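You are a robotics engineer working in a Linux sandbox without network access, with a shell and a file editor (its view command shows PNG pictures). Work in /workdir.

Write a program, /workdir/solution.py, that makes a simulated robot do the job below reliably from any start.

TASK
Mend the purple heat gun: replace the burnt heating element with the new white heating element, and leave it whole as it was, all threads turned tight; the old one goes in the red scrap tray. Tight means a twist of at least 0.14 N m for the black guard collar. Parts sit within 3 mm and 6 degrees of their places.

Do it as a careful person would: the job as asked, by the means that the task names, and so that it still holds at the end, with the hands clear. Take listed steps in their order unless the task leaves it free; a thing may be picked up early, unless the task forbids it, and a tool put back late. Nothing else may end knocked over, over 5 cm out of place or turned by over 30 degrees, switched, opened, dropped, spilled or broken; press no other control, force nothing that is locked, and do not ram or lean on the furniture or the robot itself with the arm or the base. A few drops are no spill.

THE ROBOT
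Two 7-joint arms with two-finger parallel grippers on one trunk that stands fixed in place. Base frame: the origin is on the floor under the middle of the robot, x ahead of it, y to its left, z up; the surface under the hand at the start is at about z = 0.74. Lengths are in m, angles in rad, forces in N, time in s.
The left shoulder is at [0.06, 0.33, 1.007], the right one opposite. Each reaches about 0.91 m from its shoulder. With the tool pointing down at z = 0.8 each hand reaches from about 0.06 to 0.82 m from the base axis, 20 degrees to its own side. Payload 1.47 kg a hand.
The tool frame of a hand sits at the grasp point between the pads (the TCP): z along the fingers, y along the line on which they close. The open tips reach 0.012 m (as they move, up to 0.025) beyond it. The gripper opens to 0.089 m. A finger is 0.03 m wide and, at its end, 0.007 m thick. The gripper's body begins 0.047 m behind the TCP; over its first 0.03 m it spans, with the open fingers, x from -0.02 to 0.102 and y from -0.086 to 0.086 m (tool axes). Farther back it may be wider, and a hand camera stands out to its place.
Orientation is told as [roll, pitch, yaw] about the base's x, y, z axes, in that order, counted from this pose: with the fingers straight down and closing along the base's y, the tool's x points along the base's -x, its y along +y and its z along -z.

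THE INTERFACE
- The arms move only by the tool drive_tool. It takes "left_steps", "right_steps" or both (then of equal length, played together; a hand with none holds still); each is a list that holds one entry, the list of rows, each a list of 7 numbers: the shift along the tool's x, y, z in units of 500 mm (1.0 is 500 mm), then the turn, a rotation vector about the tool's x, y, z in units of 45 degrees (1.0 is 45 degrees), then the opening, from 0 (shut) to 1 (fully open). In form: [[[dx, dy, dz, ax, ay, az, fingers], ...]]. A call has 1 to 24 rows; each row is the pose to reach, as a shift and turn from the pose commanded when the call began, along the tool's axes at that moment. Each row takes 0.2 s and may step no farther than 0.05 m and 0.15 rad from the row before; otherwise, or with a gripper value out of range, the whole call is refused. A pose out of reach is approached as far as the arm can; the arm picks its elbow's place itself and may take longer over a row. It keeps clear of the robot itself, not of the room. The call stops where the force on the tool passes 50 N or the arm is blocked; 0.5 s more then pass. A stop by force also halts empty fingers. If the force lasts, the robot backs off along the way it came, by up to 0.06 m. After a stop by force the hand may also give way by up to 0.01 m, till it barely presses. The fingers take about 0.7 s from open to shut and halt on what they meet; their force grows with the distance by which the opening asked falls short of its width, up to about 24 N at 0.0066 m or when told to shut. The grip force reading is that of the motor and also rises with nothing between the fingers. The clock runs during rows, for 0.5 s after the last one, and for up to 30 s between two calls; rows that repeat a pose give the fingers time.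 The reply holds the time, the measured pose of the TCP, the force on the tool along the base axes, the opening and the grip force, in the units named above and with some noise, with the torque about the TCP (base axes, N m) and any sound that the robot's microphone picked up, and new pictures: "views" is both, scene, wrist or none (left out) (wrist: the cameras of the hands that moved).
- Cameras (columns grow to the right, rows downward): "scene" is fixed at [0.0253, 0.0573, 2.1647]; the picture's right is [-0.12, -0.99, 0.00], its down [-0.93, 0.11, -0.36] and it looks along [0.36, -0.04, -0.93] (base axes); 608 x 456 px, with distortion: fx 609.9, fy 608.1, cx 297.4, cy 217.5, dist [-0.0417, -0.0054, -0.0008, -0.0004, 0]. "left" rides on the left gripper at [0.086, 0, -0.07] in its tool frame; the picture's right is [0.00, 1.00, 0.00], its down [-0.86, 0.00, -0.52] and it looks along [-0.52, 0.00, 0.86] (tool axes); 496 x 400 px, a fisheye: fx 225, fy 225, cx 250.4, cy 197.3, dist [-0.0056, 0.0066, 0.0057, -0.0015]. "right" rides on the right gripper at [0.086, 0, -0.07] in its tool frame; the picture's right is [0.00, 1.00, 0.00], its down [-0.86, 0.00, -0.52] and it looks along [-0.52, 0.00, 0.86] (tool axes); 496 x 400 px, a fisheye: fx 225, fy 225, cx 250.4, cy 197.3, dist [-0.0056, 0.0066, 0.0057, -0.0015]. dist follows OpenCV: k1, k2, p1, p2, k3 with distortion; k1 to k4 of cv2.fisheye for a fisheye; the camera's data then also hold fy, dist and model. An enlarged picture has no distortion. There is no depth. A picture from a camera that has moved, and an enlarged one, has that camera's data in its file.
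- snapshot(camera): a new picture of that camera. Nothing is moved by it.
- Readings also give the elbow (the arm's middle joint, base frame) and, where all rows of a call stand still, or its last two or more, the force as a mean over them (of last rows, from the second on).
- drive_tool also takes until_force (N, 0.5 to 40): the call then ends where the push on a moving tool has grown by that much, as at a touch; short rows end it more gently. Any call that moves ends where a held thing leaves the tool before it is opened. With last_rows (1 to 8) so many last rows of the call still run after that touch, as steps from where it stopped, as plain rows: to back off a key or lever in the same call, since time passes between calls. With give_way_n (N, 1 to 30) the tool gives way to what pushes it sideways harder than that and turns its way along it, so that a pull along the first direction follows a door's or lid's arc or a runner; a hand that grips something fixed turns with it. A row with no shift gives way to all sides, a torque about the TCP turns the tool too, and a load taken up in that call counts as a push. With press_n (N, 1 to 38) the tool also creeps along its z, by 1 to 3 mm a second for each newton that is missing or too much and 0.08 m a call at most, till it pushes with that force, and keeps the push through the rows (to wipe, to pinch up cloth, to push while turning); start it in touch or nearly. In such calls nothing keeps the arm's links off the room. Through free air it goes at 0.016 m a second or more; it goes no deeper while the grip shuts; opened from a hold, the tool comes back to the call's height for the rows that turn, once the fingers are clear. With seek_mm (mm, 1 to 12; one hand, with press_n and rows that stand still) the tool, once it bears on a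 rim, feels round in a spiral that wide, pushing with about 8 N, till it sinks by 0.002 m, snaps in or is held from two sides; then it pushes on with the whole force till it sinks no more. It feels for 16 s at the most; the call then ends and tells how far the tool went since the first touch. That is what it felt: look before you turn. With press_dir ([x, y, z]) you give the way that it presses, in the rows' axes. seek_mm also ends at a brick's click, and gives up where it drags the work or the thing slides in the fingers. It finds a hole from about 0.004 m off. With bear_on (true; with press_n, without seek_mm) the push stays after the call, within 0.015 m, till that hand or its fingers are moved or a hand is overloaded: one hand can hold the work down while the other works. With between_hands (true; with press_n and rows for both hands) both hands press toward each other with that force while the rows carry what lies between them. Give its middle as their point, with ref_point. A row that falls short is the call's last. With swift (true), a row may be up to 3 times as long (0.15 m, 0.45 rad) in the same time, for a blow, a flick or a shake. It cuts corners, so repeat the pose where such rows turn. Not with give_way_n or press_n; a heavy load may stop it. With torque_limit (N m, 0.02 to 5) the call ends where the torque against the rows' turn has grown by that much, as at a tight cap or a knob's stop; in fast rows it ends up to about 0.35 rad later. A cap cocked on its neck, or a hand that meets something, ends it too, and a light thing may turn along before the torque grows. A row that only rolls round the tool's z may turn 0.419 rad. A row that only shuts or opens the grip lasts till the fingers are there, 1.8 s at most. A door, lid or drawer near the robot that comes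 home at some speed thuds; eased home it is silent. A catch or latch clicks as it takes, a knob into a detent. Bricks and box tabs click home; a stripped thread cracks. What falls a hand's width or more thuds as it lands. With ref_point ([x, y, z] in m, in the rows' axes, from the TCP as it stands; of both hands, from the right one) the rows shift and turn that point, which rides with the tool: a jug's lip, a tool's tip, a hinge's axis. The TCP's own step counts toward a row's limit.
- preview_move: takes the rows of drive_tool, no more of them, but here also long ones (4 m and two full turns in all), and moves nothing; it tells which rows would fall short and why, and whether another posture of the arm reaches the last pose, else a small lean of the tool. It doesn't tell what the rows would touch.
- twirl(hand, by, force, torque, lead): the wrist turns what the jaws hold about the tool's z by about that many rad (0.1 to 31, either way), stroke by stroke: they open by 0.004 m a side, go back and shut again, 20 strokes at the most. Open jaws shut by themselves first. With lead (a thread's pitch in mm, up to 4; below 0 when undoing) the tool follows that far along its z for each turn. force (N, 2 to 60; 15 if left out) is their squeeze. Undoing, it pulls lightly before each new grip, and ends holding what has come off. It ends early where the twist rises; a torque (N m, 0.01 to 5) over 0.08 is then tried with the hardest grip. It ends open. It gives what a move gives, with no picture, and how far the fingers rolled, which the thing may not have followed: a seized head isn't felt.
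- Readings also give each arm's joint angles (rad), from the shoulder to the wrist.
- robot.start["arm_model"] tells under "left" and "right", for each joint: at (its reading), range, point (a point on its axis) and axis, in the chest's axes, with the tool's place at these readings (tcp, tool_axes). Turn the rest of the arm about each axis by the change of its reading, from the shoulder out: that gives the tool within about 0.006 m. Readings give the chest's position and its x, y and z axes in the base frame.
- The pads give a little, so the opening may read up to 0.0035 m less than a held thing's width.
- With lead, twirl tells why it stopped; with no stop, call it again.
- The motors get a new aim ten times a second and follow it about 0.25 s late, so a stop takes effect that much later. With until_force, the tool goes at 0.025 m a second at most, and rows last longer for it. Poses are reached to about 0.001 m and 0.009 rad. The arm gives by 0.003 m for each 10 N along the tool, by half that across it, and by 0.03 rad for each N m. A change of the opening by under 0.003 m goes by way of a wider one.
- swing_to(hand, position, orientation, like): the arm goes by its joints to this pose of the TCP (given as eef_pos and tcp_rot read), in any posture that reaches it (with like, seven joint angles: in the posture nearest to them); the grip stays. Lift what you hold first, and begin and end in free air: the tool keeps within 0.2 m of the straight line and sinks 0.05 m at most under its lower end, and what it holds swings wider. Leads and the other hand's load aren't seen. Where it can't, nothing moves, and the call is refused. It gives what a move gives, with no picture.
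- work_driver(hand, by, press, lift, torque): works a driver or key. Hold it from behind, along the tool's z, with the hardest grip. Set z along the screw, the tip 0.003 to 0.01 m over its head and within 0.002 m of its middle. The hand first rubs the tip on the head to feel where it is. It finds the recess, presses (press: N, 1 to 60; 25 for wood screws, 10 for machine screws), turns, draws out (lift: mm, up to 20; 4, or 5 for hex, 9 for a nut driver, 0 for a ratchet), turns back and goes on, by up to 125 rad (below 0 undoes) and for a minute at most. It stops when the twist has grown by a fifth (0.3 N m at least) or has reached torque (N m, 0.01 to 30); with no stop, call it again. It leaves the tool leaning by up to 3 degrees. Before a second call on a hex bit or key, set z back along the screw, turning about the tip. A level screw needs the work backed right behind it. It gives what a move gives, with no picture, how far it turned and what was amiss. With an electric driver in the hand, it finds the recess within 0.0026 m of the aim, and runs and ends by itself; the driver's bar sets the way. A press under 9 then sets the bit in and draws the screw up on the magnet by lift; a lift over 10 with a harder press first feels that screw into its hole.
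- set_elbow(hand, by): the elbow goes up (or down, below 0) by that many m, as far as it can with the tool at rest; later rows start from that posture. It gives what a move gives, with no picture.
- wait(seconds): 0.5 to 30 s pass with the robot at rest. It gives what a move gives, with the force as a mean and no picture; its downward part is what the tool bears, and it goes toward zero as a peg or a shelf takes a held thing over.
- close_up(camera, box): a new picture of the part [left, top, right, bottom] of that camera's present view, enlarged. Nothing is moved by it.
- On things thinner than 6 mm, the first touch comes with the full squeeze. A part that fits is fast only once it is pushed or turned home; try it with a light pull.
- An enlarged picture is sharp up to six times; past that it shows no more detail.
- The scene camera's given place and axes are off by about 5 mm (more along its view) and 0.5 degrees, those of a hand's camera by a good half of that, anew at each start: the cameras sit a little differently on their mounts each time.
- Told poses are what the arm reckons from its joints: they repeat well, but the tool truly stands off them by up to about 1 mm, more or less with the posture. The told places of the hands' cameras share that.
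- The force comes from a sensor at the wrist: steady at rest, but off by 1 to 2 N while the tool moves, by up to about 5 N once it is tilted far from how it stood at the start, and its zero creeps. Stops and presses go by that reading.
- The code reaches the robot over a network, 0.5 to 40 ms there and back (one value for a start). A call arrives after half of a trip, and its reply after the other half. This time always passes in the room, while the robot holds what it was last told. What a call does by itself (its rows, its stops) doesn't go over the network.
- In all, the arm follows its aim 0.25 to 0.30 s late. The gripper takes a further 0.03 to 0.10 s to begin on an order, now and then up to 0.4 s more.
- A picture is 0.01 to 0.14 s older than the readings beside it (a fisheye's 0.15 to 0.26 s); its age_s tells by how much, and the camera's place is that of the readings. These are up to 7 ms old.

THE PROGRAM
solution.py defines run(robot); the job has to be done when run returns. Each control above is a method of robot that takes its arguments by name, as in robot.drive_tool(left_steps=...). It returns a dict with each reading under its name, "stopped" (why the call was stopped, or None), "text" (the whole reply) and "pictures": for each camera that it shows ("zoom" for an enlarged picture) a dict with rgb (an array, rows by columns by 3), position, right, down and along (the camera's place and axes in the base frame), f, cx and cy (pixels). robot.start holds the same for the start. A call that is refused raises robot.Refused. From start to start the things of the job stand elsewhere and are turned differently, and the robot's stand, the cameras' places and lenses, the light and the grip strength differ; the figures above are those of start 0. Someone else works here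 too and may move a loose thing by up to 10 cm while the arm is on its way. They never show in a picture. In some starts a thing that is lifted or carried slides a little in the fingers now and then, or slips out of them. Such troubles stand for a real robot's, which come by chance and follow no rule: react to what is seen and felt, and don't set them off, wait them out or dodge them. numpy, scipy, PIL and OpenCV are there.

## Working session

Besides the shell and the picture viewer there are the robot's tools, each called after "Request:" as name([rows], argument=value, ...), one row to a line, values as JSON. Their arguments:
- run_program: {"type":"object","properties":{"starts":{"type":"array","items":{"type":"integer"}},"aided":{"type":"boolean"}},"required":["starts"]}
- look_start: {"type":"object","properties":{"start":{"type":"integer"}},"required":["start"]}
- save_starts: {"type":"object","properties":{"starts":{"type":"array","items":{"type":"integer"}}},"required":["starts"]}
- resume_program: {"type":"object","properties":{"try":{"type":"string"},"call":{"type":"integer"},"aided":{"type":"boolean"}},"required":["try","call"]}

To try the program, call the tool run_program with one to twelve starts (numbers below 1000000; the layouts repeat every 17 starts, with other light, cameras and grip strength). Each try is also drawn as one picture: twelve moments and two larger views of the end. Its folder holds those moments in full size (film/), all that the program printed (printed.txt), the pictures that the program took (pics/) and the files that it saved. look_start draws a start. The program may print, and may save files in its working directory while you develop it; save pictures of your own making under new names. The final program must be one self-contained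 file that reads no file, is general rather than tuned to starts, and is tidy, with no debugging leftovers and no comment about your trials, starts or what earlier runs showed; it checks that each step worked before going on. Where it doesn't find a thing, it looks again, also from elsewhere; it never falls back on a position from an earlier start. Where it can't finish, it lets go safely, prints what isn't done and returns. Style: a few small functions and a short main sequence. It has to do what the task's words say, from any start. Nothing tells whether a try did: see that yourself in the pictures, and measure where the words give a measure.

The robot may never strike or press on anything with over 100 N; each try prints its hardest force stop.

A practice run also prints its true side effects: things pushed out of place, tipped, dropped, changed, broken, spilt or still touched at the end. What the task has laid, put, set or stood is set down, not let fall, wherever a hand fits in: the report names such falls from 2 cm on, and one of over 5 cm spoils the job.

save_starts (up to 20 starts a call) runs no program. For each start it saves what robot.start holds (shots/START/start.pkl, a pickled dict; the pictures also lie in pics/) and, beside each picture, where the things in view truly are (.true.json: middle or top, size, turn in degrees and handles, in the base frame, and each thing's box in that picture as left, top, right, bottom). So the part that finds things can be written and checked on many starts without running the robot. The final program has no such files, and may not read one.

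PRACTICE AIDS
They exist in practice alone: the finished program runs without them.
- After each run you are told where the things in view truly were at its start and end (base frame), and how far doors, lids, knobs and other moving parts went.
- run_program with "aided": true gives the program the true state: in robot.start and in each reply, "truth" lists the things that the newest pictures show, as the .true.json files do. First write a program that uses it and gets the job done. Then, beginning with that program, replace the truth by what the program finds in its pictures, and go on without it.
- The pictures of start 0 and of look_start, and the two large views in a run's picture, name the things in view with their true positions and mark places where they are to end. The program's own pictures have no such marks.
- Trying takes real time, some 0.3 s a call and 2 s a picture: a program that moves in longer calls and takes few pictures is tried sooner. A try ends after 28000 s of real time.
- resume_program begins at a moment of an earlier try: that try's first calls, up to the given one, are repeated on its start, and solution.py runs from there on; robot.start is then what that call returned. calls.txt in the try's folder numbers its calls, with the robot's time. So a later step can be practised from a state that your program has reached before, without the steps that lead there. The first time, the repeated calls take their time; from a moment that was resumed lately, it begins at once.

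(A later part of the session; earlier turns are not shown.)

Request:
run_program(starts=[126,127,128,129,130,131,132,133,134,135,136,141], aided=false)

```text
start 126: the program ran to its end; ended at 755 s after 332 calls; force stops 0; side effects: none; picture: runs/039_start126/film.png
truly, at the start (base frame, m): steel nozzle tube middle [0.595, -0.03, 0.899], turned -90.0 degrees; white heating element middle [0.671, 0.193, 0.753], turned 47.0 degrees; black guard collar middle [0.595, -0.03, 0.87], turned -90.0 degrees; red scrap tray top [0.585, -0.325, 0.744], turned -90.0 degrees; purple heat gun middle [0.595, -0.087, 0.81], turned -90.0 degrees; spares block middle [0.585, 0.18, 0.749], turned -90.0 degrees
truly, at the end (base frame, m): steel nozzle tube middle [0.596, -0.031, 0.899], turned -103.0 degrees; white heating element middle [0.596, -0.031, 0.89], turned 90.0 degrees; black guard collar middle [0.596, -0.031, 0.87], turned -117.0 degrees; burnt heating element middle [0.585, -0.321, 0.757], turned -180.0 degrees; red scrap tray top [0.585, -0.325, 0.744], turned -90.0 degrees; red scrap tray middle [0.585, -0.325, 0.757], turned -90.0 degrees

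start 127: the program ran to its end; ended at 667 s after 299 calls; force stops 0; side effects: none; picture: runs/039_start127/film.png
truly, at the start (base frame, m): steel nozzle tube middle [0.595, 0.02, 0.899], turned -90.0 degrees; white heating element middle [0.449, 0.008, 0.753], turned 141.0 degrees; black guard collar middle [0.595, 0.02, 0.87], turned -90.0 degrees; burnt heating element middle [0.595, 0.02, 0.89], turned -90.0 degrees; red scrap tray top [0.585, -0.275, 0.744], turned -90.0 degrees; red scrap tray middle [0.585, -0.275, 0.757], turned -90.0 degrees; purple heat gun middle [0.595, -0.037, 0.81], turned -90.0 degrees
truly, at the end (base frame, m): steel nozzle tube middle [0.595, 0.019, 0.899], turned -85.0 degrees; white heating element middle [0.595, 0.019, 0.89], turned 89.0 degrees; black guard collar middle [0.595, 0.019, 0.87], turned 79.0 degrees; burnt heating element middle [0.591, -0.271, 0.757], turned 179.0 degrees; red scrap tray top [0.585, -0.275, 0.744], turned -90.0 degrees

start 128: the program ran to its end; ended at 851 s after 396 calls; force stops 0; side effects: none; picture: runs/039_start128/film.png
truly, at the start (base frame, m): steel nozzle tube middle [0.495, 0.07, 0.899], turned -90.0 degrees; white heating element middle [0.517, 0.188, 0.753], turned -107.0 degrees; black guard collar middle [0.495, 0.07, 0.87], turned -90.0 degrees; burnt heating element middle [0.495, 0.07, 0.89], turned -90.0 degrees; red scrap tray top [0.485, -0.225, 0.744], turned -90.0 degrees; purple heat gun middle [0.495, 0.014, 0.81], turned -90.0 degrees; red scrap tray middle [0.485, -0.225, 0.757], turned -90.0 degrees; spares block middle [0.485, 0.28, 0.749], turned -90.0 degrees; heat gun leaflet middle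 [0.674, 0.233, 0.873], turned -92.0 degrees
truly, at the end (base frame, m): steel nozzle tube middle [0.494, 0.069, 0.899], turned -76.0 degrees; white heating element middle [0.495, 0.069, 0.89], turned -90.0 degrees; black guard collar middle [0.495, 0.069, 0.87], turned 80.0 degrees; burnt heating element middle [0.491, -0.221, 0.757], turned -180.0 degrees; red scrap tray top [0.485, -0.225, 0.744], turned -90.0 degrees; spares block middle [0.485, 0.28, 0.749], turned -90.0 degrees; red scrap tray middle [0.485, -0.225, 0.757], turned -90.0 degrees
TROUBLE ('the element has come loose',) refit_tube call 248
Trouble: the element has come loose

start 129: the program ran to its end; ended at 728 s after 335 calls; force stops 0; side effects: none; picture: runs/039_start129/film.png
truly, at the start (base frame, m): steel nozzle tube middle [0.595, 0.07, 0.899], turned -90.0 degrees; white heating element middle [0.392, 0.207, 0.753], turned -27.0 degrees; black guard collar middle [0.595, 0.07, 0.87], turned -90.0 degrees; burnt heating element middle [0.595, 0.07, 0.89], turned -90.0 degrees; red scrap tray top [0.585, -0.225, 0.744], turned -90.0 degrees; purple heat gun middle [0.595, 0.013, 0.81], turned -90.0 degrees; spares block middle [0.585, 0.28, 0.749], turned -90.0 degrees; heat gun leaflet middle [0.8, 0.202, 0.873], turned -87.0 degrees
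truly, at the end (base frame, m): steel nozzle tube middle [0.594, 0.069, 0.899], turned -94.0 degrees; white heating element middle [0.594, 0.069, 0.89], turned 91.0 degrees; black guard collar middle [0.594, 0.069, 0.87], turned 78.0 degrees; burnt heating element middle [0.591, -0.221, 0.757], turned 180.0 degrees; red scrap tray top [0.585, -0.225, 0.744], turned -90.0 degrees

start 130: the program ran to its end; ended at 693 s after 293 calls; force stops 0; side effects: none; picture: runs/039_start130/film.png
truly, at the start (base frame, m): steel nozzle tube middle [0.595, -0.08, 0.899], turned -90.0 degrees; white heating element middle [0.727, -0.121, 0.753], turned -52.0 degrees; black guard collar middle [0.595, -0.08, 0.87], turned -90.0 degrees; burnt heating element middle [0.595, -0.08, 0.89], turned -90.0 degrees; red scrap tray top [0.585, -0.375, 0.744], turned -90.0 degrees; purple heat gun middle [0.595, -0.137, 0.81], turned -90.0 degrees; red scrap tray middle [0.585, -0.375, 0.757], turned -90.0 degrees
truly, at the end (base frame, m): steel nozzle tube middle [0.595, -0.081, 0.899], turned -102.0 degrees; white heating element middle [0.596, -0.081, 0.89], turned 90.0 degrees; black guard collar middle [0.596, -0.081, 0.87], turned -117.0 degrees; burnt heating element middle [0.584, -0.37, 0.757], turned 180.0 degrees; red scrap tray top [0.585, -0.375, 0.744], turned -90.0 degrees; red scrap tray middle [0.585, -0.375, 0.757], turned -90.0 degrees

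start 131: the program ran to its end; ended at 643 s after 286 calls; force stops 0; side effects: none; picture: runs/039_start131/film.png
truly, at the start (base frame, m): steel nozzle tube middle [0.545, -0.03, 0.899], turned -90.0 degrees; white heating element middle [0.537, 0.281, 0.753], turned -28.0 degrees; black guard collar middle [0.545, -0.03, 0.87], turned -90.0 degrees; burnt heating element middle [0.545, -0.03, 0.89], turned -90.0 degrees; red scrap tray top [0.535, -0.325, 0.744], turned -90.0 degrees; purple heat gun middle [0.545, -0.087, 0.81], turned -90.0 degrees; red scrap tray middle [0.535, -0.325, 0.757], turned -90.0 degrees; spares block middle [0.535, 0.18, 0.749], turned -90.0 degrees
truly, at the end (base frame, m): steel nozzle tube middle [0.545, -0.031, 0.899], turned -111.0 degrees; white heating element middle [0.546, -0.031, 0.89], turned 90.0 degrees; black guard collar middle [0.546, -0.031, 0.87], turned -129.0 degrees; burnt heating element middle [0.532, -0.319, 0.757], turned -179.0 degrees; red scrap tray top [0.535, -0.325, 0.744], turned -90.0 degrees; red scrap tray middle [0.535, -0.325, 0.757], turned -90.0 degrees

start 132: the program ran to its end; ended at 688 s after 307 calls; force stops 0; side effects: none; picture: runs/039_start132/film.png
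truly, at the start (base frame, m): steel nozzle tube middle [0.545, -0.03, 0.899], turned -90.0 degrees; white heating element middle [0.605, 0.202, 0.753], turned -14.0 degrees; black guard collar middle [0.545, -0.03, 0.87], turned -90.0 degrees; burnt heating element middle [0.545, -0.03, 0.89], turned -90.0 degrees; red scrap tray top [0.535, -0.325, 0.744], turned -90.0 degrees; purple heat gun middle [0.545, -0.087, 0.81], turned -90.0 degrees; red scrap tray middle [0.535, -0.325, 0.757], turned -90.0 degrees; spares block middle [0.535, 0.18, 0.749], turned -90.0 degrees
truly, at the end (base frame, m): steel nozzle tube middle [0.546, -0.031, 0.899], turned -113.0 degrees; white heating element middle [0.545, -0.031, 0.89], turned 90.0 degrees; black guard collar middle [0.545, -0.031, 0.87], turned -127.0 degrees; burnt heating element middle [0.535, -0.32, 0.757], turned 180.0 degrees; red scrap tray top [0.535, -0.325, 0.744], turned -90.0 degrees; red scrap tray middle [0.535, -0.325, 0.757], turned -90.0 degrees

start 133: the program ran to its end; ended at 751 s after 363 calls; force stops 0; side effects: none; picture: runs/039_start133/film.png
truly, at the start (base frame, m): steel nozzle tube middle [0.595, 0.12, 0.899], turned -90.0 degrees; white heating element middle [0.423, 0.183, 0.753], turned -102.0 degrees; black guard collar middle [0.595, 0.12, 0.87], turned -90.0 degrees; red scrap tray top [0.585, -0.175, 0.744], turned -90.0 degrees; purple heat gun middle [0.595, 0.063, 0.81], turned -90.0 degrees; red scrap tray middle [0.585, -0.175, 0.757], turned -90.0 degrees
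truly, at the end (base frame, m): steel nozzle tube middle [0.595, 0.119, 0.899], turned -100.0 degrees; white heating element middle [0.596, 0.119, 0.89], turned 89.0 degrees; black guard collar middle [0.596, 0.119, 0.87], turned 66.0 degrees; burnt heating element middle [0.59, -0.171, 0.757], turned 179.0 degrees; red scrap tray top [0.585, -0.175, 0.744], turned -90.0 degrees; spares block middle [0.585, 0.33, 0.749], turned -90.0 degrees

start 134: the program ran to its end; ended at 753 s after 323 calls; force stops 0; side effects: none; picture: runs/039_start134/film.png
truly, at the start (base frame, m): steel nozzle tube middle [0.545, 0.02, 0.899], turned -90.0 degrees; white heating element middle [0.423, 0.24, 0.753], turned -55.0 degrees; black guard collar middle [0.545, 0.02, 0.87], turned -90.0 degrees; burnt heating element middle [0.545, 0.02, 0.89], turned -90.0 degrees; red scrap tray top [0.535, -0.275, 0.744], turned -90.0 degrees; purple heat gun middle [0.545, -0.037, 0.81], turned -90.0 degrees; red scrap tray middle [0.535, -0.275, 0.757], turned -90.0 degrees; spares block middle [0.516, 0.239, 0.749], turned -61.0 degrees
truly, at the end (base frame, m): steel nozzle tube middle [0.546, 0.02, 0.899], turned -83.0 degrees; white heating element middle [0.545, 0.02, 0.89], turned 90.0 degrees; black guard collar middle [0.545, 0.02, 0.87], turned 81.0 degrees; burnt heating element middle [0.535, -0.27, 0.757], turned 180.0 degrees; red scrap tray top [0.535, -0.275, 0.744], turned -90.0 degrees; red scrap tray middle [0.535, -0.275, 0.757], turned -90.0 degrees; spares block middle [0.516, 0.239, 0.749], turned -61.0 degrees
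TROUBLE ('the collar slipped out of the fingers',) lose<drive<rise<travel<over_gun<put_on<refit_collar call 274
Trouble: the collar slipped out of the fingers

start 135: the program ran to its end; ended at 652 s after 291 calls; force stops 0; side effects: none; picture: runs/039_start135/film.png
truly, at the start (base frame, m): steel nozzle tube middle [0.645, -0.03, 0.899], turned -90.0 degrees; white heating element middle [0.592, 0.27, 0.753], turned -44.0 degrees; black guard collar middle [0.645, -0.03, 0.87], turned -90.0 degrees; burnt heating element middle [0.645, -0.03, 0.89], turned -90.0 degrees; red scrap tray top [0.635, -0.325, 0.744], turned -90.0 degrees; spares block middle [0.635, 0.18, 0.749], turned -90.0 degrees; purple heat gun middle [0.645, -0.087, 0.81], turned -90.0 degrees
truly, at the end (base frame, m): steel nozzle tube middle [0.646, -0.031, 0.899], turned -101.0 degrees; white heating element middle [0.646, -0.031, 0.89], turned 90.0 degrees; black guard collar middle [0.646, -0.031, 0.87], turned -112.0 degrees; burnt heating element middle [0.638, -0.321, 0.757], turned 180.0 degrees; red scrap tray top [0.635, -0.325, 0.744], turned -90.0 degrees

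start 136: the program ran to its end; ended at 1529 s after 620 calls; force stops 0; side effects: none; picture: runs/039_start136/film.png
truly, at the start (base frame, m): steel nozzle tube middle [0.595, -0.08, 0.899], turned -90.0 degrees; white heating element middle [0.503, -0.054, 0.753], turned -177.0 degrees; black guard collar middle [0.595, -0.08, 0.87], turned -90.0 degrees; red scrap tray top [0.585, -0.375, 0.744], turned -90.0 degrees; red scrap tray middle [0.585, -0.375, 0.757], turned -90.0 degrees; purple heat gun middle [0.595, -0.137, 0.81], turned -90.0 degrees; spares block middle [0.585, 0.13, 0.749], turned -90.0 degrees
truly, at the end (base frame, m): steel nozzle tube middle [0.596, -0.081, 0.899], turned -76.0 degrees; white heating element middle [0.596, -0.081, 0.891], turned 90.0 degrees; black guard collar middle [0.597, -0.077, 0.93], turned -80.0 degrees; burnt heating element middle [0.59, -0.37, 0.757], turned -180.0 degrees; red scrap tray top [0.586, -0.375, 0.744], turned -90.0 degrees; spares block middle [0.585, 0.13, 0.749], turned -90.0 degrees; heat gun leaflet middle [0.778, 0.204, 0.873], turned -97.0 degrees; red scrap tray middle [0.586, -0.375, 0.757], turned -90.0 degrees
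TROUBLE ('the collar slipped out of the fingers',) lose<drive<settle<insert<put_on<refit_collar call 260
Trouble: the collar slipped out of the fingers
TROUBLE ('the tube is not to be seen',) search<pick<take_off<refit_tube<refit_collar call 370
Trouble: the tube is not to be seen
TROUBLE ('the tube is not to be seen',) search<recover call 471
Trouble: the tube is not to be seen
TROUBLE ('the tube is not to be seen',) search<recover call 572
Trouble: the tube is not to be seen
CAP

start 141: the program ran to its end; ended at 688 s after 297 calls; force stops 0; side effects: none; picture: runs/039_start141/film.png
truly, at the start (base frame, m): steel nozzle tube middle [0.545, -0.03, 0.899], turned -90.0 degrees; white heating element middle [0.438, -0.104, 0.753], turned 20.0 degrees; black guard collar middle [0.545, -0.03, 0.87], turned -90.0 degrees; burnt heating element middle [0.545, -0.03, 0.89], turned -90.0 degrees; red scrap tray top [0.535, -0.325, 0.744], turned -90.0 degrees; purple heat gun middle [0.545, -0.087, 0.81], turned -90.0 degrees; spares block middle [0.535, 0.18, 0.749], turned -90.0 degrees; heat gun leaflet middle [0.706, 0.269, 0.873], turned -92.0 degrees
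truly, at the end (base frame, m): steel nozzle tube middle [0.545, -0.031, 0.899], turned -110.0 degrees; white heating element middle [0.546, -0.031, 0.89], turned 90.0 degrees; black guard collar middle [0.546, -0.031, 0.87], turned -127.0 degrees; burnt heating element middle [0.539, -0.319, 0.757], turned -180.0 degrees; red scrap tray top [0.535, -0.325, 0.744], turned -90.0 degrees; red scrap tray middle [0.535, -0.325, 0.757], turned -90.0 degrees
```

```bash
cd /workdir; awk '/== step 7/{p=1} p' runs/039_start136/log.txt | head -90 | cut -c1-220
```

```text
== step 7 screw the collar on tight call 241 t 547.2
   travel r [ 0.597 -0.081  0.977] [ 0.    0.   -0.17] 2s [ 0.1  0.4  0.5  1.5 -0.2  1.3 -2.4] over_gun<sight<put_on<refit_collar
046 t549 r tube 1.44 [0.5967, -0.0813, 0.8986] d[-0.1 -0.  -0.4] [-0.  0.  0.]  | 1s sight<put_on<refit_collar
   travel r [0.426 0.12  0.826] [0.   0.   0.29] 13s [ 0.4  0.6  0.6  1.7 -0.4  0.9 -2.3] close_in<pick<fetch<put_on<refit_collar
047 t564 r collar 1.13 [0.4262, 0.1206, 0.7558] d[ 0.1  0.1 -1.2] [-0.  0.  0.]  | 2s confirm<close_in<pick<fetch<put_on<refit_collar
   grasp r collar [0.4262, 0.1206, 0.7758] [-0.    0.    0.29] open 0.0508 load -0.4 room 0.0200 clutter 904
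   travel r [ 0.597 -0.081  1.012] [ 0.    0.   -0.17] 6s [ 0.1  0.4  0.5  1.4 -0.2  1.4 -2.4] over_gun<put_on<refit_collar
048 t578 r collar 1.03 [0.5973, -0.082, 0.9763] d[ 0.1 -0.  -1.1] [0.2 0.6 0. ]  | 2s measure_hold<insert<put_on<refit_collar
049 t578 r collar 0.94 [0.597, -0.0817, 0.9765] d[-0.3  0.2  0.2] [ 0.1 -0.  -0. ]  | 1s measure_hold<insert<put_on<refit_collar
   aim [0.5955, -0.0809, 0.9104] [-0.008 -0.01  -0.167]
   >> 582.7 right ['stopped in row 4 (right hand): the held thing left the tool'] drive<settle<insert<put_on<refit_collar
TROUBLE ('the collar slipped out of the fingers',) lose<drive<settle<insert<put_on<refit_collar call 260
Trouble: the collar slipped out of the fingers
   >> 584.9 right ['heard: pop'] drive<fingers<free_hands<recover
   travel r [ 0.597 -0.081  1.012] [ 0.    0.   -0.17] 0s [ 0.1  0.4  0.5  1.4 -0.2  1.4 -2.4] over_gun<fell_back<search<recover
050 t587 r collar 0.44 [0.6055, -0.0765, 0.9255] d[ 8.8  4.8 23.5] [  8.4 -10.    0. ]  | 1s fell_back<search<recover
   travel r [ 0.599 -0.082  1.025] [ 0.    0.   -0.17] 2s [ 0.1  0.5  0.5  1.3 -0.2  1.4 -2.4] search<recover
051 t590 r collar 0.92 [0.6965, -0.058, 0.7637] d[97.7 24.4  6.7] [ 93.2 -29.1  91.5]  | 5s spy<search<recover
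052 t590 r collar 0.71 [0.6945, -0.0589, 0.7681] d[-1.9 -0.9 11.1] [ 93.3 -30.3  91.7]  | 4s spy<search<recover
== step 7 screw the collar on tight call 268 t 589.7
   travel r [ 0.597 -0.081  0.966] [ 0.    0.   -0.17] 3s [ 0.1  0.5  0.5  1.5 -0.2  1.2 -2.4] close_in<pick<take_off<refit_tube<refit_collar
053 t603 r tube 0.56 [0.597, -0.081, 0.8994] d[0.3 0.3 0.9] [ 0.6  0.8 -0. ]  | 1s confirm<close_in<pick<take_off<refit_tube<refit_coll
   travel r [ 0.597 -0.081  1.012] [ 0.    0.   -0.17] 3s [ 0.1  0.4  0.5  1.4 -0.2  1.4 -2.4] over_gun<fell_back<search<pick<take_off<refit_tube<r
054 t606 r tube 0.67 [0.5974, -0.0813, 0.8987] d[  0.7   0.  -32.3] [ 0.5  0.8 -0. ]  | 1s fell_back<search<pick<take_off<refit_tube<refit_coll
   travel r [ 0.597 -0.081  1.025] [ 0.    0.   -0.17] 2s [ 0.1  0.5  0.5  1.3 -0.2  1.4 -2.4] search<pick<take_off<refit_tube<refit_collar
055 t609 r tube 0.71 [0.6823, 0.0466, 0.755] d[ 85.7 128.  -20. ] [85.9 -5.2 89.6]  | 5s spy<search<pick<take_off<refit_tube<refit_collar
056 t609 r tube 0.61 [0.705, 0.0591, 0.7592] d[ 22.7  12.5 -15.8] [87.8  4.3 90.2]  | 3s spy<search<pick<take_off<refit_tube<refit_collar
057 t609 r tube 0.58 [0.6294, -0.1847, 0.7572] d[  2.2  -9.4 -17.8] [-142.8  -87.5 -142.8]  | 3s spy<search<pick<take_off<refit_tube<refit_collar
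058 t609 r tube 0.53 [0.6836, -0.0987, 0.7543] d[-14.3  -0.4 -20.7] [-88.1  51.8 -91.5]  | 4s spy<search<pick<take_off<refit_tube<refit_collar
   travel r [ 0.635 -0.127  1.025] [ 0.    0.   -0.26] 17s [ 0.   0.5  0.5  1.2 -0.2  1.5 -2.4] search<pick<take_off<refit_tube<refit_collar
059 t625 r tube 0.95 [0.6068, -0.2399, 0.7602] d[ -49.9 -119.9  -14.8] [166.5  86.2  13.6]  | 5s spy<search<pick<take_off<refit_tube<refit_collar
060 t625 r tube 0.84 [0.6078, -0.2405, 0.7577] d[  1.   -0.6 -17.3] [161.4  85.5  18.7]  | 4s spy<search<pick<take_off<refit_tube<refit_collar
061 t625 r tube 0.63 [0.6199, -0.1935, 0.756] d[ 11.8  -5.9 -19. ] [-179.4  -85.  -179.4]  | 3s spy<search<pick<take_off<refit_tube<refit_collar
062 t625 r tube 0.49 [0.5607, -0.0635, 0.7569] d[  3.8  -8.6 -18.1] [-92.8   0.  -90. ]  | 3s spy<search<pick<take_off<refit_tube<refit_collar
   travel r [ 0.437 -0.12   1.025] [ 0.    0.   -0.09] 15s [-0.1 -0.2  0.5  2.   0.1  1.3 -2.6] search<pick<take_off<refit_tube<refit_collar
063 t641 r tube 0.78 [0.3699, -0.2484, 0.7568] d[ -66.8 -128.4  -18.2] [  0.1 -87.4   0.1]  | 3s spy<search<pick<take_off<refit_tube<refit_collar
064 t641 r tube 0.79 [0.37, -0.2734, 0.7581] d[  0.1 -25.  -16.9] [  1.  -87.6   1. ]  | 2s spy<search<pick<take_off<refit_tube<refit_collar
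065 t641 r tube 0.54 [0.3037, -0.1181, 0.762] d[-12.8  25.  -13. ] [-172.2   87.5   -7.8]  | 3s spy<search<pick<take_off<refit_tube<refit_collar
066 t641 r tube 0.88 [0.303, 0.0155, 0.7543] d[ -2.3  18.9 -20.7] [-177.    87.4   -3. ]  | 3s spy<search<pick<take_off<refit_tube<refit_collar
   travel r [ 0.657 -0.36   1.025] [ 0.    0.   -0.65] 14s [-0.2  0.4  0.3  1.3 -0.1  1.4 -2.5] search<pick<take_off<refit_tube<refit_collar
067 t654 r tube 0.70 [0.6306, -0.3198, 0.759] d[-26.1  40.2 -16. ] [-86.7  -0.8 -90. ]  | 3s spy<search<pick<take_off<refit_tube<refit_collar
068 t654 r tube 0.50 [0.6124, -0.3322, 0.7598] d[-18.1 -12.5 -15.2] [-89.   -0.2 -90. ]  | 3s spy<search<pick<take_off<refit_tube<refit_collar
069 t654 r tube 0.60 [0.6128, -0.4369, 0.7613] d[  1.4  -0.  -13.7] [160.7  84.8  19.4]  | 3s spy<search<pick<take_off<refit_tube<refit_collar
070 t654 r tube 0.50 [0.8066, -0.5115, 0.7622] d[ 20.4 -18.1 -12.8] [-86.4  49.4 -92.7]  | 3s spy<search<pick<take_off<refit_tube<refit_collar
   travel r [ 0.437 -0.36   1.025] [ 0.    0.   -0.68] 14s [-0.3 -0.3  0.2  2.2  0.1  1.3 -2.6] search<pick<take_off<refit_tube<refit_collar
071 t668 r tube 0.91 [0.3051, -0.3316, 0.7611] d[-131.6   28.4  -13.9] [-178.4   85.1   -1.6]  | 4s spy<search<pick<take_off<refit_tube<refit_collar
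072 t668 r tube 0.79 [0.3055, -0.3318, 0.7621] d[  0.4  -0.2 -12.9] [-178.   85.   -2.]  | 3s spy<search<pick<take_off<refit_tube<refit_collar
073 t668 r tube 0.65 [0.3056, -0.4428, 0.7593] d[  0.4   0.  -15.7] [-176.6   85.    -3.4]  | 3s spy<search<pick<take_off<refit_tube<refit_collar
074 t668 r tube 0.76 [0.3721, -0.3839, 0.7616] d[  0.9 -24.9 -13.4] [  3.6 -85.    3.6]  | 3s spy<search<pick<take_off<refit_tube<refit_collar
   travel l [0.635 0.127 1.025] [0.   0.   0.26] 295s [ 0.2  0.5  0.2  1.2 -0.1  1.4 -2.5] search<pick<take_off<refit_tube<refit_collar
075 t685 l tube 1.05 [0.6006, 0.129, 0.7622] d[-56.1   9.  -12.8] [-85.   -0.4 -90. ]  | 3s spy<search<pick<take_off<refit_tube<refit_collar
076 t685 l tube 0.81 [0.6025, 0.1285, 0.7581] d[  1.9  -0.4 -16.9] [88.3 -0.4 90. ]  | 3s spy<search<pick<take_off<refit_tube<refit_collar
077 t685 l tube 0.72 [0.7171, 0.0393, 0.7621] d[  1.    1.  -12.9] [ 84.7 -19.   88.3]  | 3s spy<search<pick<take_off<refit_tube<refit_collar
078 t685 l tube 0.80 [0.5832, 0.1485, 0.76] d[ 18.   19.4 -15. ] [ 63.8  89.6 116.2]  | 3s spy<search<pick<take_off<refit_tube<refit_collar
   travel l [0.437 0.12  1.025] [0.   0.   0.09] 14s [ 0.2 -0.2  0.3  2.1  0.   1.2 -2.6] search<pick<take_off<refit_tube<refit_collar
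079 t699 l tube 0.96 [0.5556, 0.1302, 0.7622] d[118.9  10.2 -12.8] [-85.   -2.2 -89.8]  | 3s spy<search<pick<take_off<refit_tube<refit_collar
080 t699 l tube 0.79 [0.5585, 0.1293, 0.7584] d[  2.9  -1.  -16.6] [-94.9   3.4 -89.7]  | 3s spy<search<pick<take_off<refit_tube<refit_collar
081 t699 l tube 0.85 [0.3021, 0.0957, 0.7551] d[  0.2 -23.8 -19.9] [176.7  87.3   3.3]  | 3s spy<search<pick<take_off<refit_tube<refit_collar
082 t699 l tube 0.95 [0.3019, 0.0328, 0.757] d[  0.2 -13.7 -18. ] [176.3  87.1   3.7]  | 3s spy<search<pick<take_off<refit_tube<refit_collar
   travel l [0.657 0.36  1.025] [0.   0.   0.65] 14s [-0.1  0.4  0.   1.3 -0.   1.4 -2.5] search<pick<take_off<refit_tube<refit_collar
083 t713 l tube 1.04 [0.7378, 0.2367, 0.7546] d[  81.1 -123.3  -20.4] [-82.3 -75.5 -82.6]  | 4s spy<search<pick<take_off<refit_tube<refit_collar
084 t713 l tube 0.82 [0.7283, 0.2214, 0.7562] d[ -9.5 -15.3 -18.8] [-94.6  18.  -88.6]  | 3s spy<search<pick<take_off<refit_tube<refit_collar
085 t713 l tube 0.80 [0.7907, 0.2975, 0.758] d[  5.   12.4 -17. ] [88.3 -9.9 89.7]  | 3s spy<search<pick<take_off<refit_tube<refit_collar
086 t713 l tube 0.70 [0.7641, 0.3478, 0.7546] d[  0.3   1.4 -20.4] [-85.5   0.5 -90. ]  | 3s spy<search<pick<take_off<refit_tube<refit_collar
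   travel l [0.437 0.36  1.025] [0.   0.   0.68] 14s [-0.1 -0.3 -0.   2.2 -0.   1.3 -2.5] search<pick<take_off<refit_tube<refit_collar
087 t728 l tube 0.92 [0.3699, 0.4424, 0.7615] d[-66.8  82.4 -13.5] [ -0.7 -85.1  -0.7]  | 3s spy<search<pick<take_off<refit_tube<refit_collar
088 t728 l tube 0.78 [0.37, 0.4419, 0.762] d[  0.1  -0.4 -13. ] [ -3.4 -85.   -3.5]  | 3s spy<search<pick<take_off<refit_tube<refit_collar
089 t728 l tube 0.79 [0.369, 0.2743, 0.7576] d[  0.    6.9 -17.4] [ -1.7 -85.   -1.7]  | 3s spy<search<pick<take_off<refit_tube<refit_collar
090 t728 l tube 0.77 [0.3693, 0.3695, 0.7573] d[  0.1 -16.3 -17.7] [ -3.1 -85.   -3.1]  | 3s spy<search<pick<take_off<refit_tube<refit_collar
   travel r [ 0.597 -0.081  1.025] [ 0.    0.   -2.17] 62s [ 0.1  0.4  0.4  1.3 -0.2  1.4 -0.4] search<pick<take_off<refit_tube<refit_collar
091 t745 r tube 0.88 [0.6943, 0.0214, 0.7605] d[ 97.6 102.7 -14.5] [-101.9  -82.9 -101.9]  | 4s spy<search<pick<take_off<refit_tube<refit_collar
092 t745 r tube 0.89 [0.6776, 0.0392, 0.755] d[-16.7  17.8 -20. ] [92.9 -1.9 90.1]  | 3s spy<search<pick<take_off<refit_tube<refit_collar
093 t745 r tube 0.66 [0.5518, -0.1501, 0.76] d[ 22.9 -13.8 -15. ] [-93.2 -45.4 -92.3]  | 3s spy<search<pick<take_off<refit_tube<refit_collar
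094 t745 r tube 0.58 [0.4753, -0.0952, 0.7565] d[ -1.8  -0.3 -18.5] [97.6 49.1 84.2]  | 3s spy<search<pick<take_off<refit_tube<refit_collar
   travel r [ 0.635 -0.127  1.025] [ 0.    0.   -2.26] 14s [ 0.1  0.5  0.4  1.2 -0.2  1.5 -0.4] search<pick<take_off<refit_tube<refit_collar
095 t758 r tube 0.85 [0.5831, -0.2374, 0.758] d[ -73.6 -117.4  -17. ] [89.7 65.3 90.3]  | 3s spy<search<pick<take_off<refit_tube<refit_collar
096 t758 r tube 0.82 [0.5849, -0.2345, 0.7618] d[  1.8   2.9 -13.2] [89.3 66.2 90.7]  | 3s spy<search<pick<take_off<refit_tube<refit_collar
097 t758 r tube 0.82 [0.6953, 0.0173, 0.7544] d[ -0.8   2.3 -20.6] [-55.3 -81.2 -55.6]  | 3s spy<search<pick<take_off<refit_tube<refit_collar
098 t758 r tube 0.57 [0.5224, -0.1839, 0.7559] d[ -3.1  -1.  -19.1] [-93.9 -15.9 -91.1]  | 3s spy<search<pick<take_off<refit_tube<refit_collar
   travel r [ 0.437 -0.12   1.025] [ 0.    0.   -2.09] 14s [ 0.  -0.2  0.5  2.1  0.1  1.2 -0.6] search<pick<take_off<refit_tube<refit_collar
099 t772 r tube 0.68 [0.5525, -0.2548, 0.7569] d[ 115.8 -134.8  -18.1] [-83.9  63.  -95.4]  | 3s spy<search<pick<take_off<refit_tube<refit_collar
100 t772 r tube 0.87 [0.559, -0.2711, 0.7561] d[  6.5 -16.3 -18.9] [-88.9  63.2 -91. ]  | 3s spy<search<pick<take_off<refit_tube<refit_collar
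101 t772 r tube 0.73 [0.3265, -0.0441, 0.7547] d[ -0.2   0.1 -20.3] [94.1 -1.9 90.1]  | 3s spy<search<pick<take_off<refit_tube<refit_collar
102 t772 r tube 0.79 [0.2828, -0.0246, 0.7614] d[-23.3 -24.4 -13.6] [-89.8  15.4 -90.1]  | 3s spy<search<pick<take_off<refit_tube<refit_collar
   travel r [ 0.657 -0.36   1.025] [ 0.    0.   -2.65] 14s [-0.2  0.4  0.3  1.3 -0.1  1.4 -0.5] search<pick<take_off<refit_tube<refit_collar
103 t786 r tube 0.73 [0.6049, -0.3346, 0.7621] d[-51.8  25.4 -12.9] [-86.6  -0.5 -90. ]  | 3s spy<search<pick<take_off<refit_tube<refit_collar
104 t786 r tube 0.55 [0.6039, -0.3341, 0.7618] d[ -1.    0.5 -13.2] [-86.7  -0.4 -90. ]  | 3s spy<search<pick<take_off<refit_tube<refit_collar
105 t786 r tube 0.68 [0.5356, -0.3334, 0.7547] d[ -1.1  -0.1 -20.3] [-85.6   0.3 -90. ]  | 3s spy<search<pick<take_off<refit_tube<refit_collar
106 t786 r tube 0.50 [0.6168, -0.3341, 0.7622] d[-18.3 -10.  -12.8] [-86.9  -0.1 -90. ]  | 3s spy<search<pick<take_off<refit_tube<refit_collar
   travel r [ 0.437 -0.36   1.025] [ 0.    0.   -2.68] 14s [-0.3 -0.3  0.2  2.2  0.1  1.3 -0.6] search<pick<take_off<refit_tube<refit_collar
```

```bash
cd /workdir; awk '/== step 5/{p=1} p' runs/039_start128/log.txt | head -50 | cut -c1-220
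```

```text
== step 5 plug in the white element call 179 t 394.2
   travel r [ 0.325 -0.146  0.818] [ 0.    0.96 -1.56] 10s [ 0.2 -0.1 -0.1  2.8  1.4  1.  -2.7] close_in<pick<fetch<plug_in
029 t406 r white  1.55 [0.3254, -0.1232, 0.7538] d[ 0.9 -2.7 -1.2] [ 90.4  -0.2 -17.9]  | 4s confirm<close_in<pick<fetch<plug_in
   grasp r white element [0.3256, -0.1491, 0.768] [ 0.    0.96 -1.56] open 0.026 load -0.9 room 0.0200 clutter 616
030 t418 r white  1.04 [0.3252, -0.1227, 0.7822] d[-0.9  0.3 13. ] [  0.1   0.9 162. ]  | 2s measure_hold<plug_in
031 t418 r white  1.10 [0.3252, -0.1227, 0.7823] d[-0.  -0.   0.1] [-0.2  0.4 -0.8]  | 1s measure_hold<plug_in
   travel r [0.509 0.076 0.97 ] [ 0.   -0.61  0.33] 14s [ 0.7  0.2  0.   2.1 -0.6  0.4 -2.2] plug_in
032 t432 r socket 1.70 [0.4934, 0.0682, 0.8706] d[-1.2 -2.5  0.6] [-0.   0.   0.7]  | 1s plug_in
033 t432 r white  1.03 [0.5227, 0.0791, 0.9431] d[-0.6 -1.1 13.5] [ -0.2  -0.3 161.1]  | 3s measure_hold<plug_in
034 t432 r white  1.21 [0.5228, 0.0792, 0.9431] d[ 0.1  0.1 -0. ] [-0.1 -0.   0.3]  | 1s measure_hold<plug_in
   aim [0.4796, 0.0645, 0.917] [-0.003 -0.618  0.34 ]
035 t439 r white  1.04 [0.493, 0.0682, 0.9196] d[-0.4 -0.  13.5] [ -0.1   0.1 161.3]  | 2s measure_hold<insert<plug_in
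036 t439 r white  1.24 [0.4931, 0.0684, 0.9196] d[0.1 0.2 0. ] [-0.1  0.  -0. ]  | 1s measure_hold<insert<plug_in
   aim [0.4798, 0.0644, 0.9174] [-0.003 -0.619  0.34 ]
   >> 446.5 right ['heard: snap'] drive<touch<sink<insert<plug_in
   touch True r [0.4799, 0.0649, 0.9166] open 0.026 sink<insert<plug_in
   touch True r [0.4801, 0.0648, 0.9164] open 0.026 plug_in
== step 6 put the tube back call 211 t 455.5
   travel l [0.495 0.071 0.977] [0.   0.   0.06] 112s [ 0.3  0.1  0.3  1.9 -0.   1.2 -2.5] over_gun<sight<put_on<refit_tube
037 t464 l white  0.85 [0.494, 0.0706, 0.8895] d[-0.6 -0.1  0. ] [-0.  0.  0.]  | 1s sight<put_on<refit_tube
   travel l [0.395 0.149 0.84 ] [0.   0.   0.11] 12s [ 0.2 -0.1  0.3  2.5  0.   0.7 -2.6] close_in<pick<fetch<put_on<refit_tube
038 t477 l tube 1.79 [0.3952, 0.1495, 0.7733] d[-0.2  0.3 -1.7] [-0.  0.  0.]  | 1s confirm<close_in<pick<fetch<put_on<refit_tube
   grasp l tube [0.3952, 0.1495, 0.7903] [-0.    0.    0.11] open 0.0328 load 0.1 room 0.0200 clutter 616
   travel l [0.495 0.071 1.012] [0.   0.   0.06] 5s [ 0.3  0.1  0.3  1.8 -0.   1.3 -2.5] over_gun<put_on<refit_tube
039 t488 l tube 1.49 [0.4945, 0.0709, 0.9947] d[ 0.3 -0.  14.5] [ 0.   0.3 -6.2]  | 2s measure_hold<insert<put_on<refit_tube
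040 t488 l tube 1.66 [0.4942, 0.0713, 0.9949] d[-0.3  0.4  0.2] [ 0.  -0.1 -0. ]  | 1s measure_hold<insert<put_on<refit_tube
   aim [0.4946, 0.0701, 0.9154] [-0.005 -0.003  0.068]
   touch True l [0.4957, 0.0705, 0.9202] open 0.0328 sink<insert<put_on<refit_tube
   >> 507.0 left ['heard: pop'] drive<rub<sink<insert<put_on<refit_tube
041 t511 l tube 1.55 [0.496, 0.0709, 0.9709] d[ 0.5 -0.2 13.6] [-0.1  1.8  0. ]  | 2s measure_hold<insert<put_on<refit_tube
042 t511 l tube 1.72 [0.496, 0.0708, 0.971] d[ 0.  -0.1  0.1] [0. 0. 0.]  | 1s measure_hold<insert<put_on<refit_tube
   aim [0.4936, 0.0703, 0.9156] [-0.004 -0.037  0.068]
   touch True l [0.4939, 0.0703, 0.9162] open 0.0328 sink<insert<put_on<refit_tube
   travel l [0.495 0.071 0.977] [0.   0.   0.06] 3s [ 0.2  0.1  0.3  1.9 -0.   1.2 -2.5] over_gun<sight<refit_tube
043 t526 l tube 1.41 [0.4945, 0.0708, 0.8991] d[-0.   0.2  0.1] [-0.  0.  0.]  | 1s sight<refit_tube
TROUBLE ('the element has come loose',) refit_tube call 248
Trouble: the element has come loose
== step 6 put the tube back call 251 t 530.2
   travel l [0.495 0.071 0.966] [0.   0.   0.06] 3s [ 0.2  0.1  0.3  1.9 -0.   1.1 -2.5] close_in<pick<take_off<refit_tube
044 t534 l tube 1.57 [0.4939, 0.0707, 0.8999] d[-0.6 -0.1  0.8] [0.  0.7 0. ]  | 1s confirm<close_in<pick<take_off<refit_tube
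   grasp l tube [0.4939, 0.0707, 0.9169] [-0.    0.01  0.06] open 0.0328 load -0.1 room -0.0213 clutter 616
   travel l [0.395 0.15  0.855] [ 0.   -0.01  0.2 ] 13s [ 0.2 -0.1  0.3  2.5  0.   0.7 -2.5] set_down<put_aside<take_off<refit_tube
045 t554 l tube 1.50 [0.395, 0.1515, 0.8379] d[ 0.9  0.4 13.6] [-0.  -0.3 -3.4]  | 2s measure_hold<set_down<put_aside<take_off<refit_tube
046 t554 l tube 1.68 [0.3946, 0.1518, 0.8377] d[-0.4  0.3 -0.2] [ 0.5  0.2 -0. ]  | 1s measure_hold<set_down<put_aside<take_off<refit_tube
   touch True l [0.3942, 0.1497, 0.7914] open 0.0328 set_down<put_aside<take_off<refit_tube
   travel l [0.495 0.131 0.868] [ 0.   -0.9  -1.57] 15s [ 0.3  0.2 -0.3  2.3  1.2  1.   0.8] gun_held<pick<fetch<plug_in<refit_tube
   travel r [0.484 0.071 0.965] [ 0.   -0.61  0.  ] 9s [ 0.8  0.2  0.1  2.  -0.8  0.7 -1.7] close_in<pick<fetch<plug_in<refit_tube
047 t606 r white  1.07 [0.4928, 0.0689, 0.8896] d[-1.2 -1.7  0.1] [0.2 0.3 0. ]  | 1s confirm<close_in<pick<fetch<plug_in<refit_tube
   >> 611.7 right ['heard: snap'] drive<fingers<grasp<close_in<pick<fetch<plug_in<refi
   grasp r white element [0.483, 0.069, 0.9155] [-0.   -0.61 -0.  ] open 0.026 load -0.8 room -0.0239 clutter 616
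```

View /workdir/runs/039_start136/film.png

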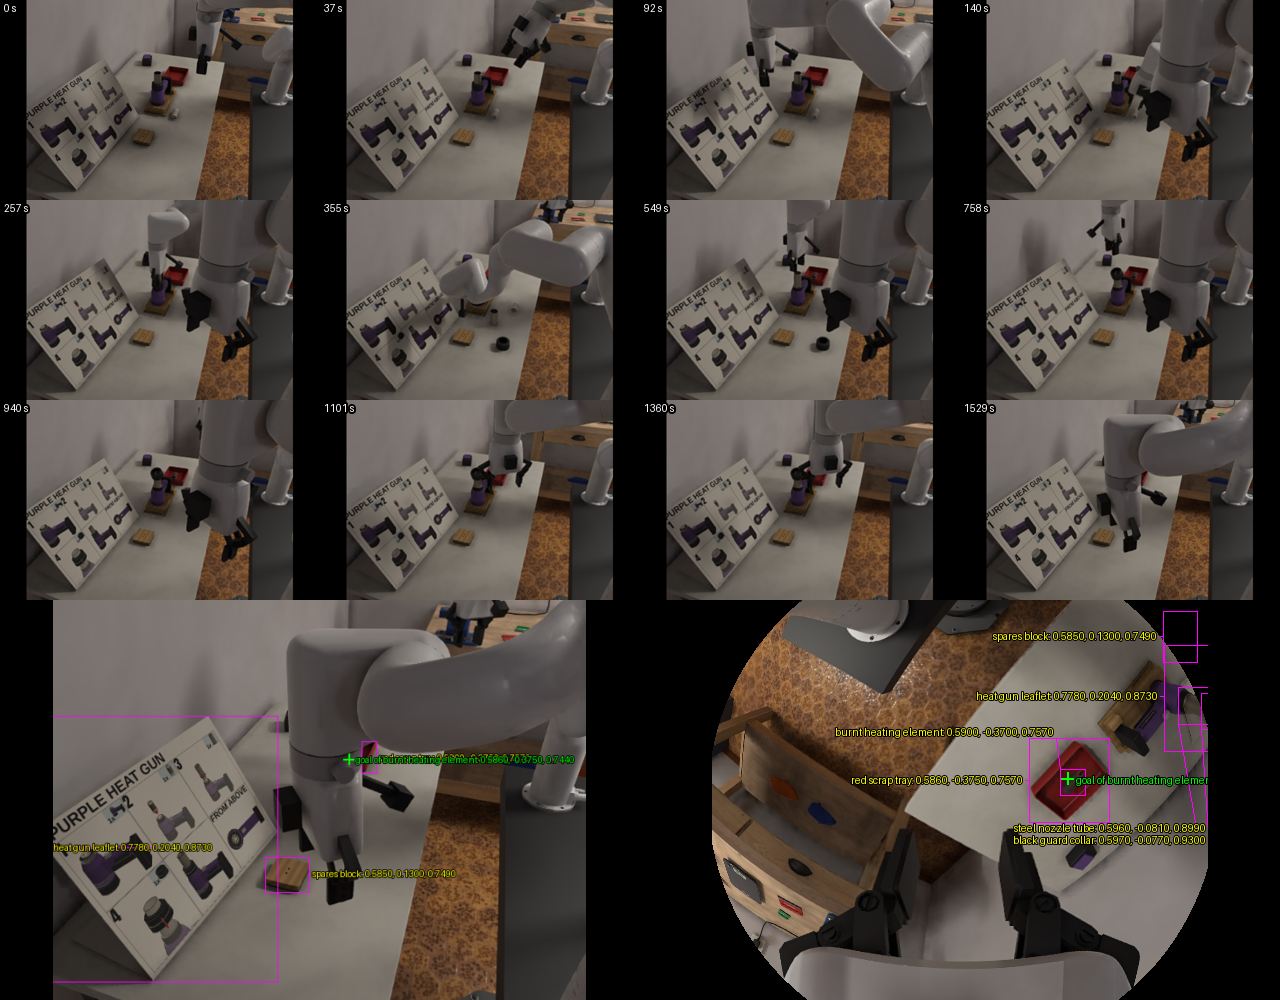

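```bash
cd /workdir; cat dev/off.py | head -70; python dev/off.py 3 500 runs/039_start136/04[89]*.pkl runs/039_start136/050*.pkl runs/039_start136/052*.pkl runs/039_start136/053*.pkl runs/039_start136/054*.pkl
```

```text
import sys,pickle,glob,time
sys.path.insert(0,'/workdir/dev')
import numpy as np, cv2
np.set_printoptions(suppress=True,precision=3,linewidth=170)
import main as M
from main import *
def load(f):
    p=pickle.load(open(f,'rb')); p['file']=f; return p
def true(p,key):
    T=[x for x in p['truth'] if x['name'].startswith(key) and 'centre' in x]
    return T[0] if T else None
def part(name):
    return {p.name.split()[0]:p for p in PARTS}[name.split()[0]]
class _B(Bench):
    def __init__(s):
        H=M.Hand; M.Hand=lambda *a:None; Bench.__init__(s,None); M.Hand=H
_b=_B(); PARTS=[*_b.parts,_b.socket]
def _old(name):
    return {'white':Part('white element',ELEMENT_EDGES,0.15,0.026,0.061,0,0),'burnt':Part('burnt element',ELEMENT_EDGES,0.15,0.026,0.061,0,0),
     'tube':Part('tube',TUBE_EDGES,0.15,0,0,0,0),'collar':Part('collar',COLLAR_EDGES,0.35,0,0,0,0),'socket':Part('socket',SOCKET_EDGES,0.15,0,0,0,0)}[name.split()[0]]
def draw(p,edges,poses,text='',size=500):
    k=size/max(p['rgb'].shape[:2]); im=cv2.resize(p['rgb'],None,fx=k,fy=k,interpolation=cv2.INTER_CUBIC)
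    for pose,col in zip(poses,[(0,255,0),(255,0,0),(0,128,255),(255,255,0)]*9):
        px,_,sh=drawn(p,edges,pose[0][None],pose[1][None])
        for (u,v),s in zip(px[0],sh[0]):
            if s: cv2.circle(im,(int((u+.5)*k*8),int((v+.5)*k*8)),8,col,-1,cv2.LINE_AA,3)
    out=np.zeros((size,size,3),np.uint8); out[:im.shape[0],:im.shape[1]]=im[:size,:size]
    cv2.putText(out,text,(3,14),0,0.45,(255,255,0),1); return out
def mont(ims,cols,out='/workdir/dev/m0.png'):
    ims=ims+[ims[0]*0]*(-len(ims)%cols)
    cv2.imwrite(out,np.vstack([np.hstack(ims[i:i+cols]) for i in range(0,len(ims),cols)])[...,::-1])
if __name__=='__main__':
    cols,size,*fs=sys.argv[1:]
    ims=[]
    for f in fs:
        p=load(f); ims.append(draw(p,p['edges'],[p['out'][0][1]],'%s %.2f %s'%(f[5:-4],p['out'][0][0],p['who'][:24]),int(size)))
    mont(ims,int(cols))
```

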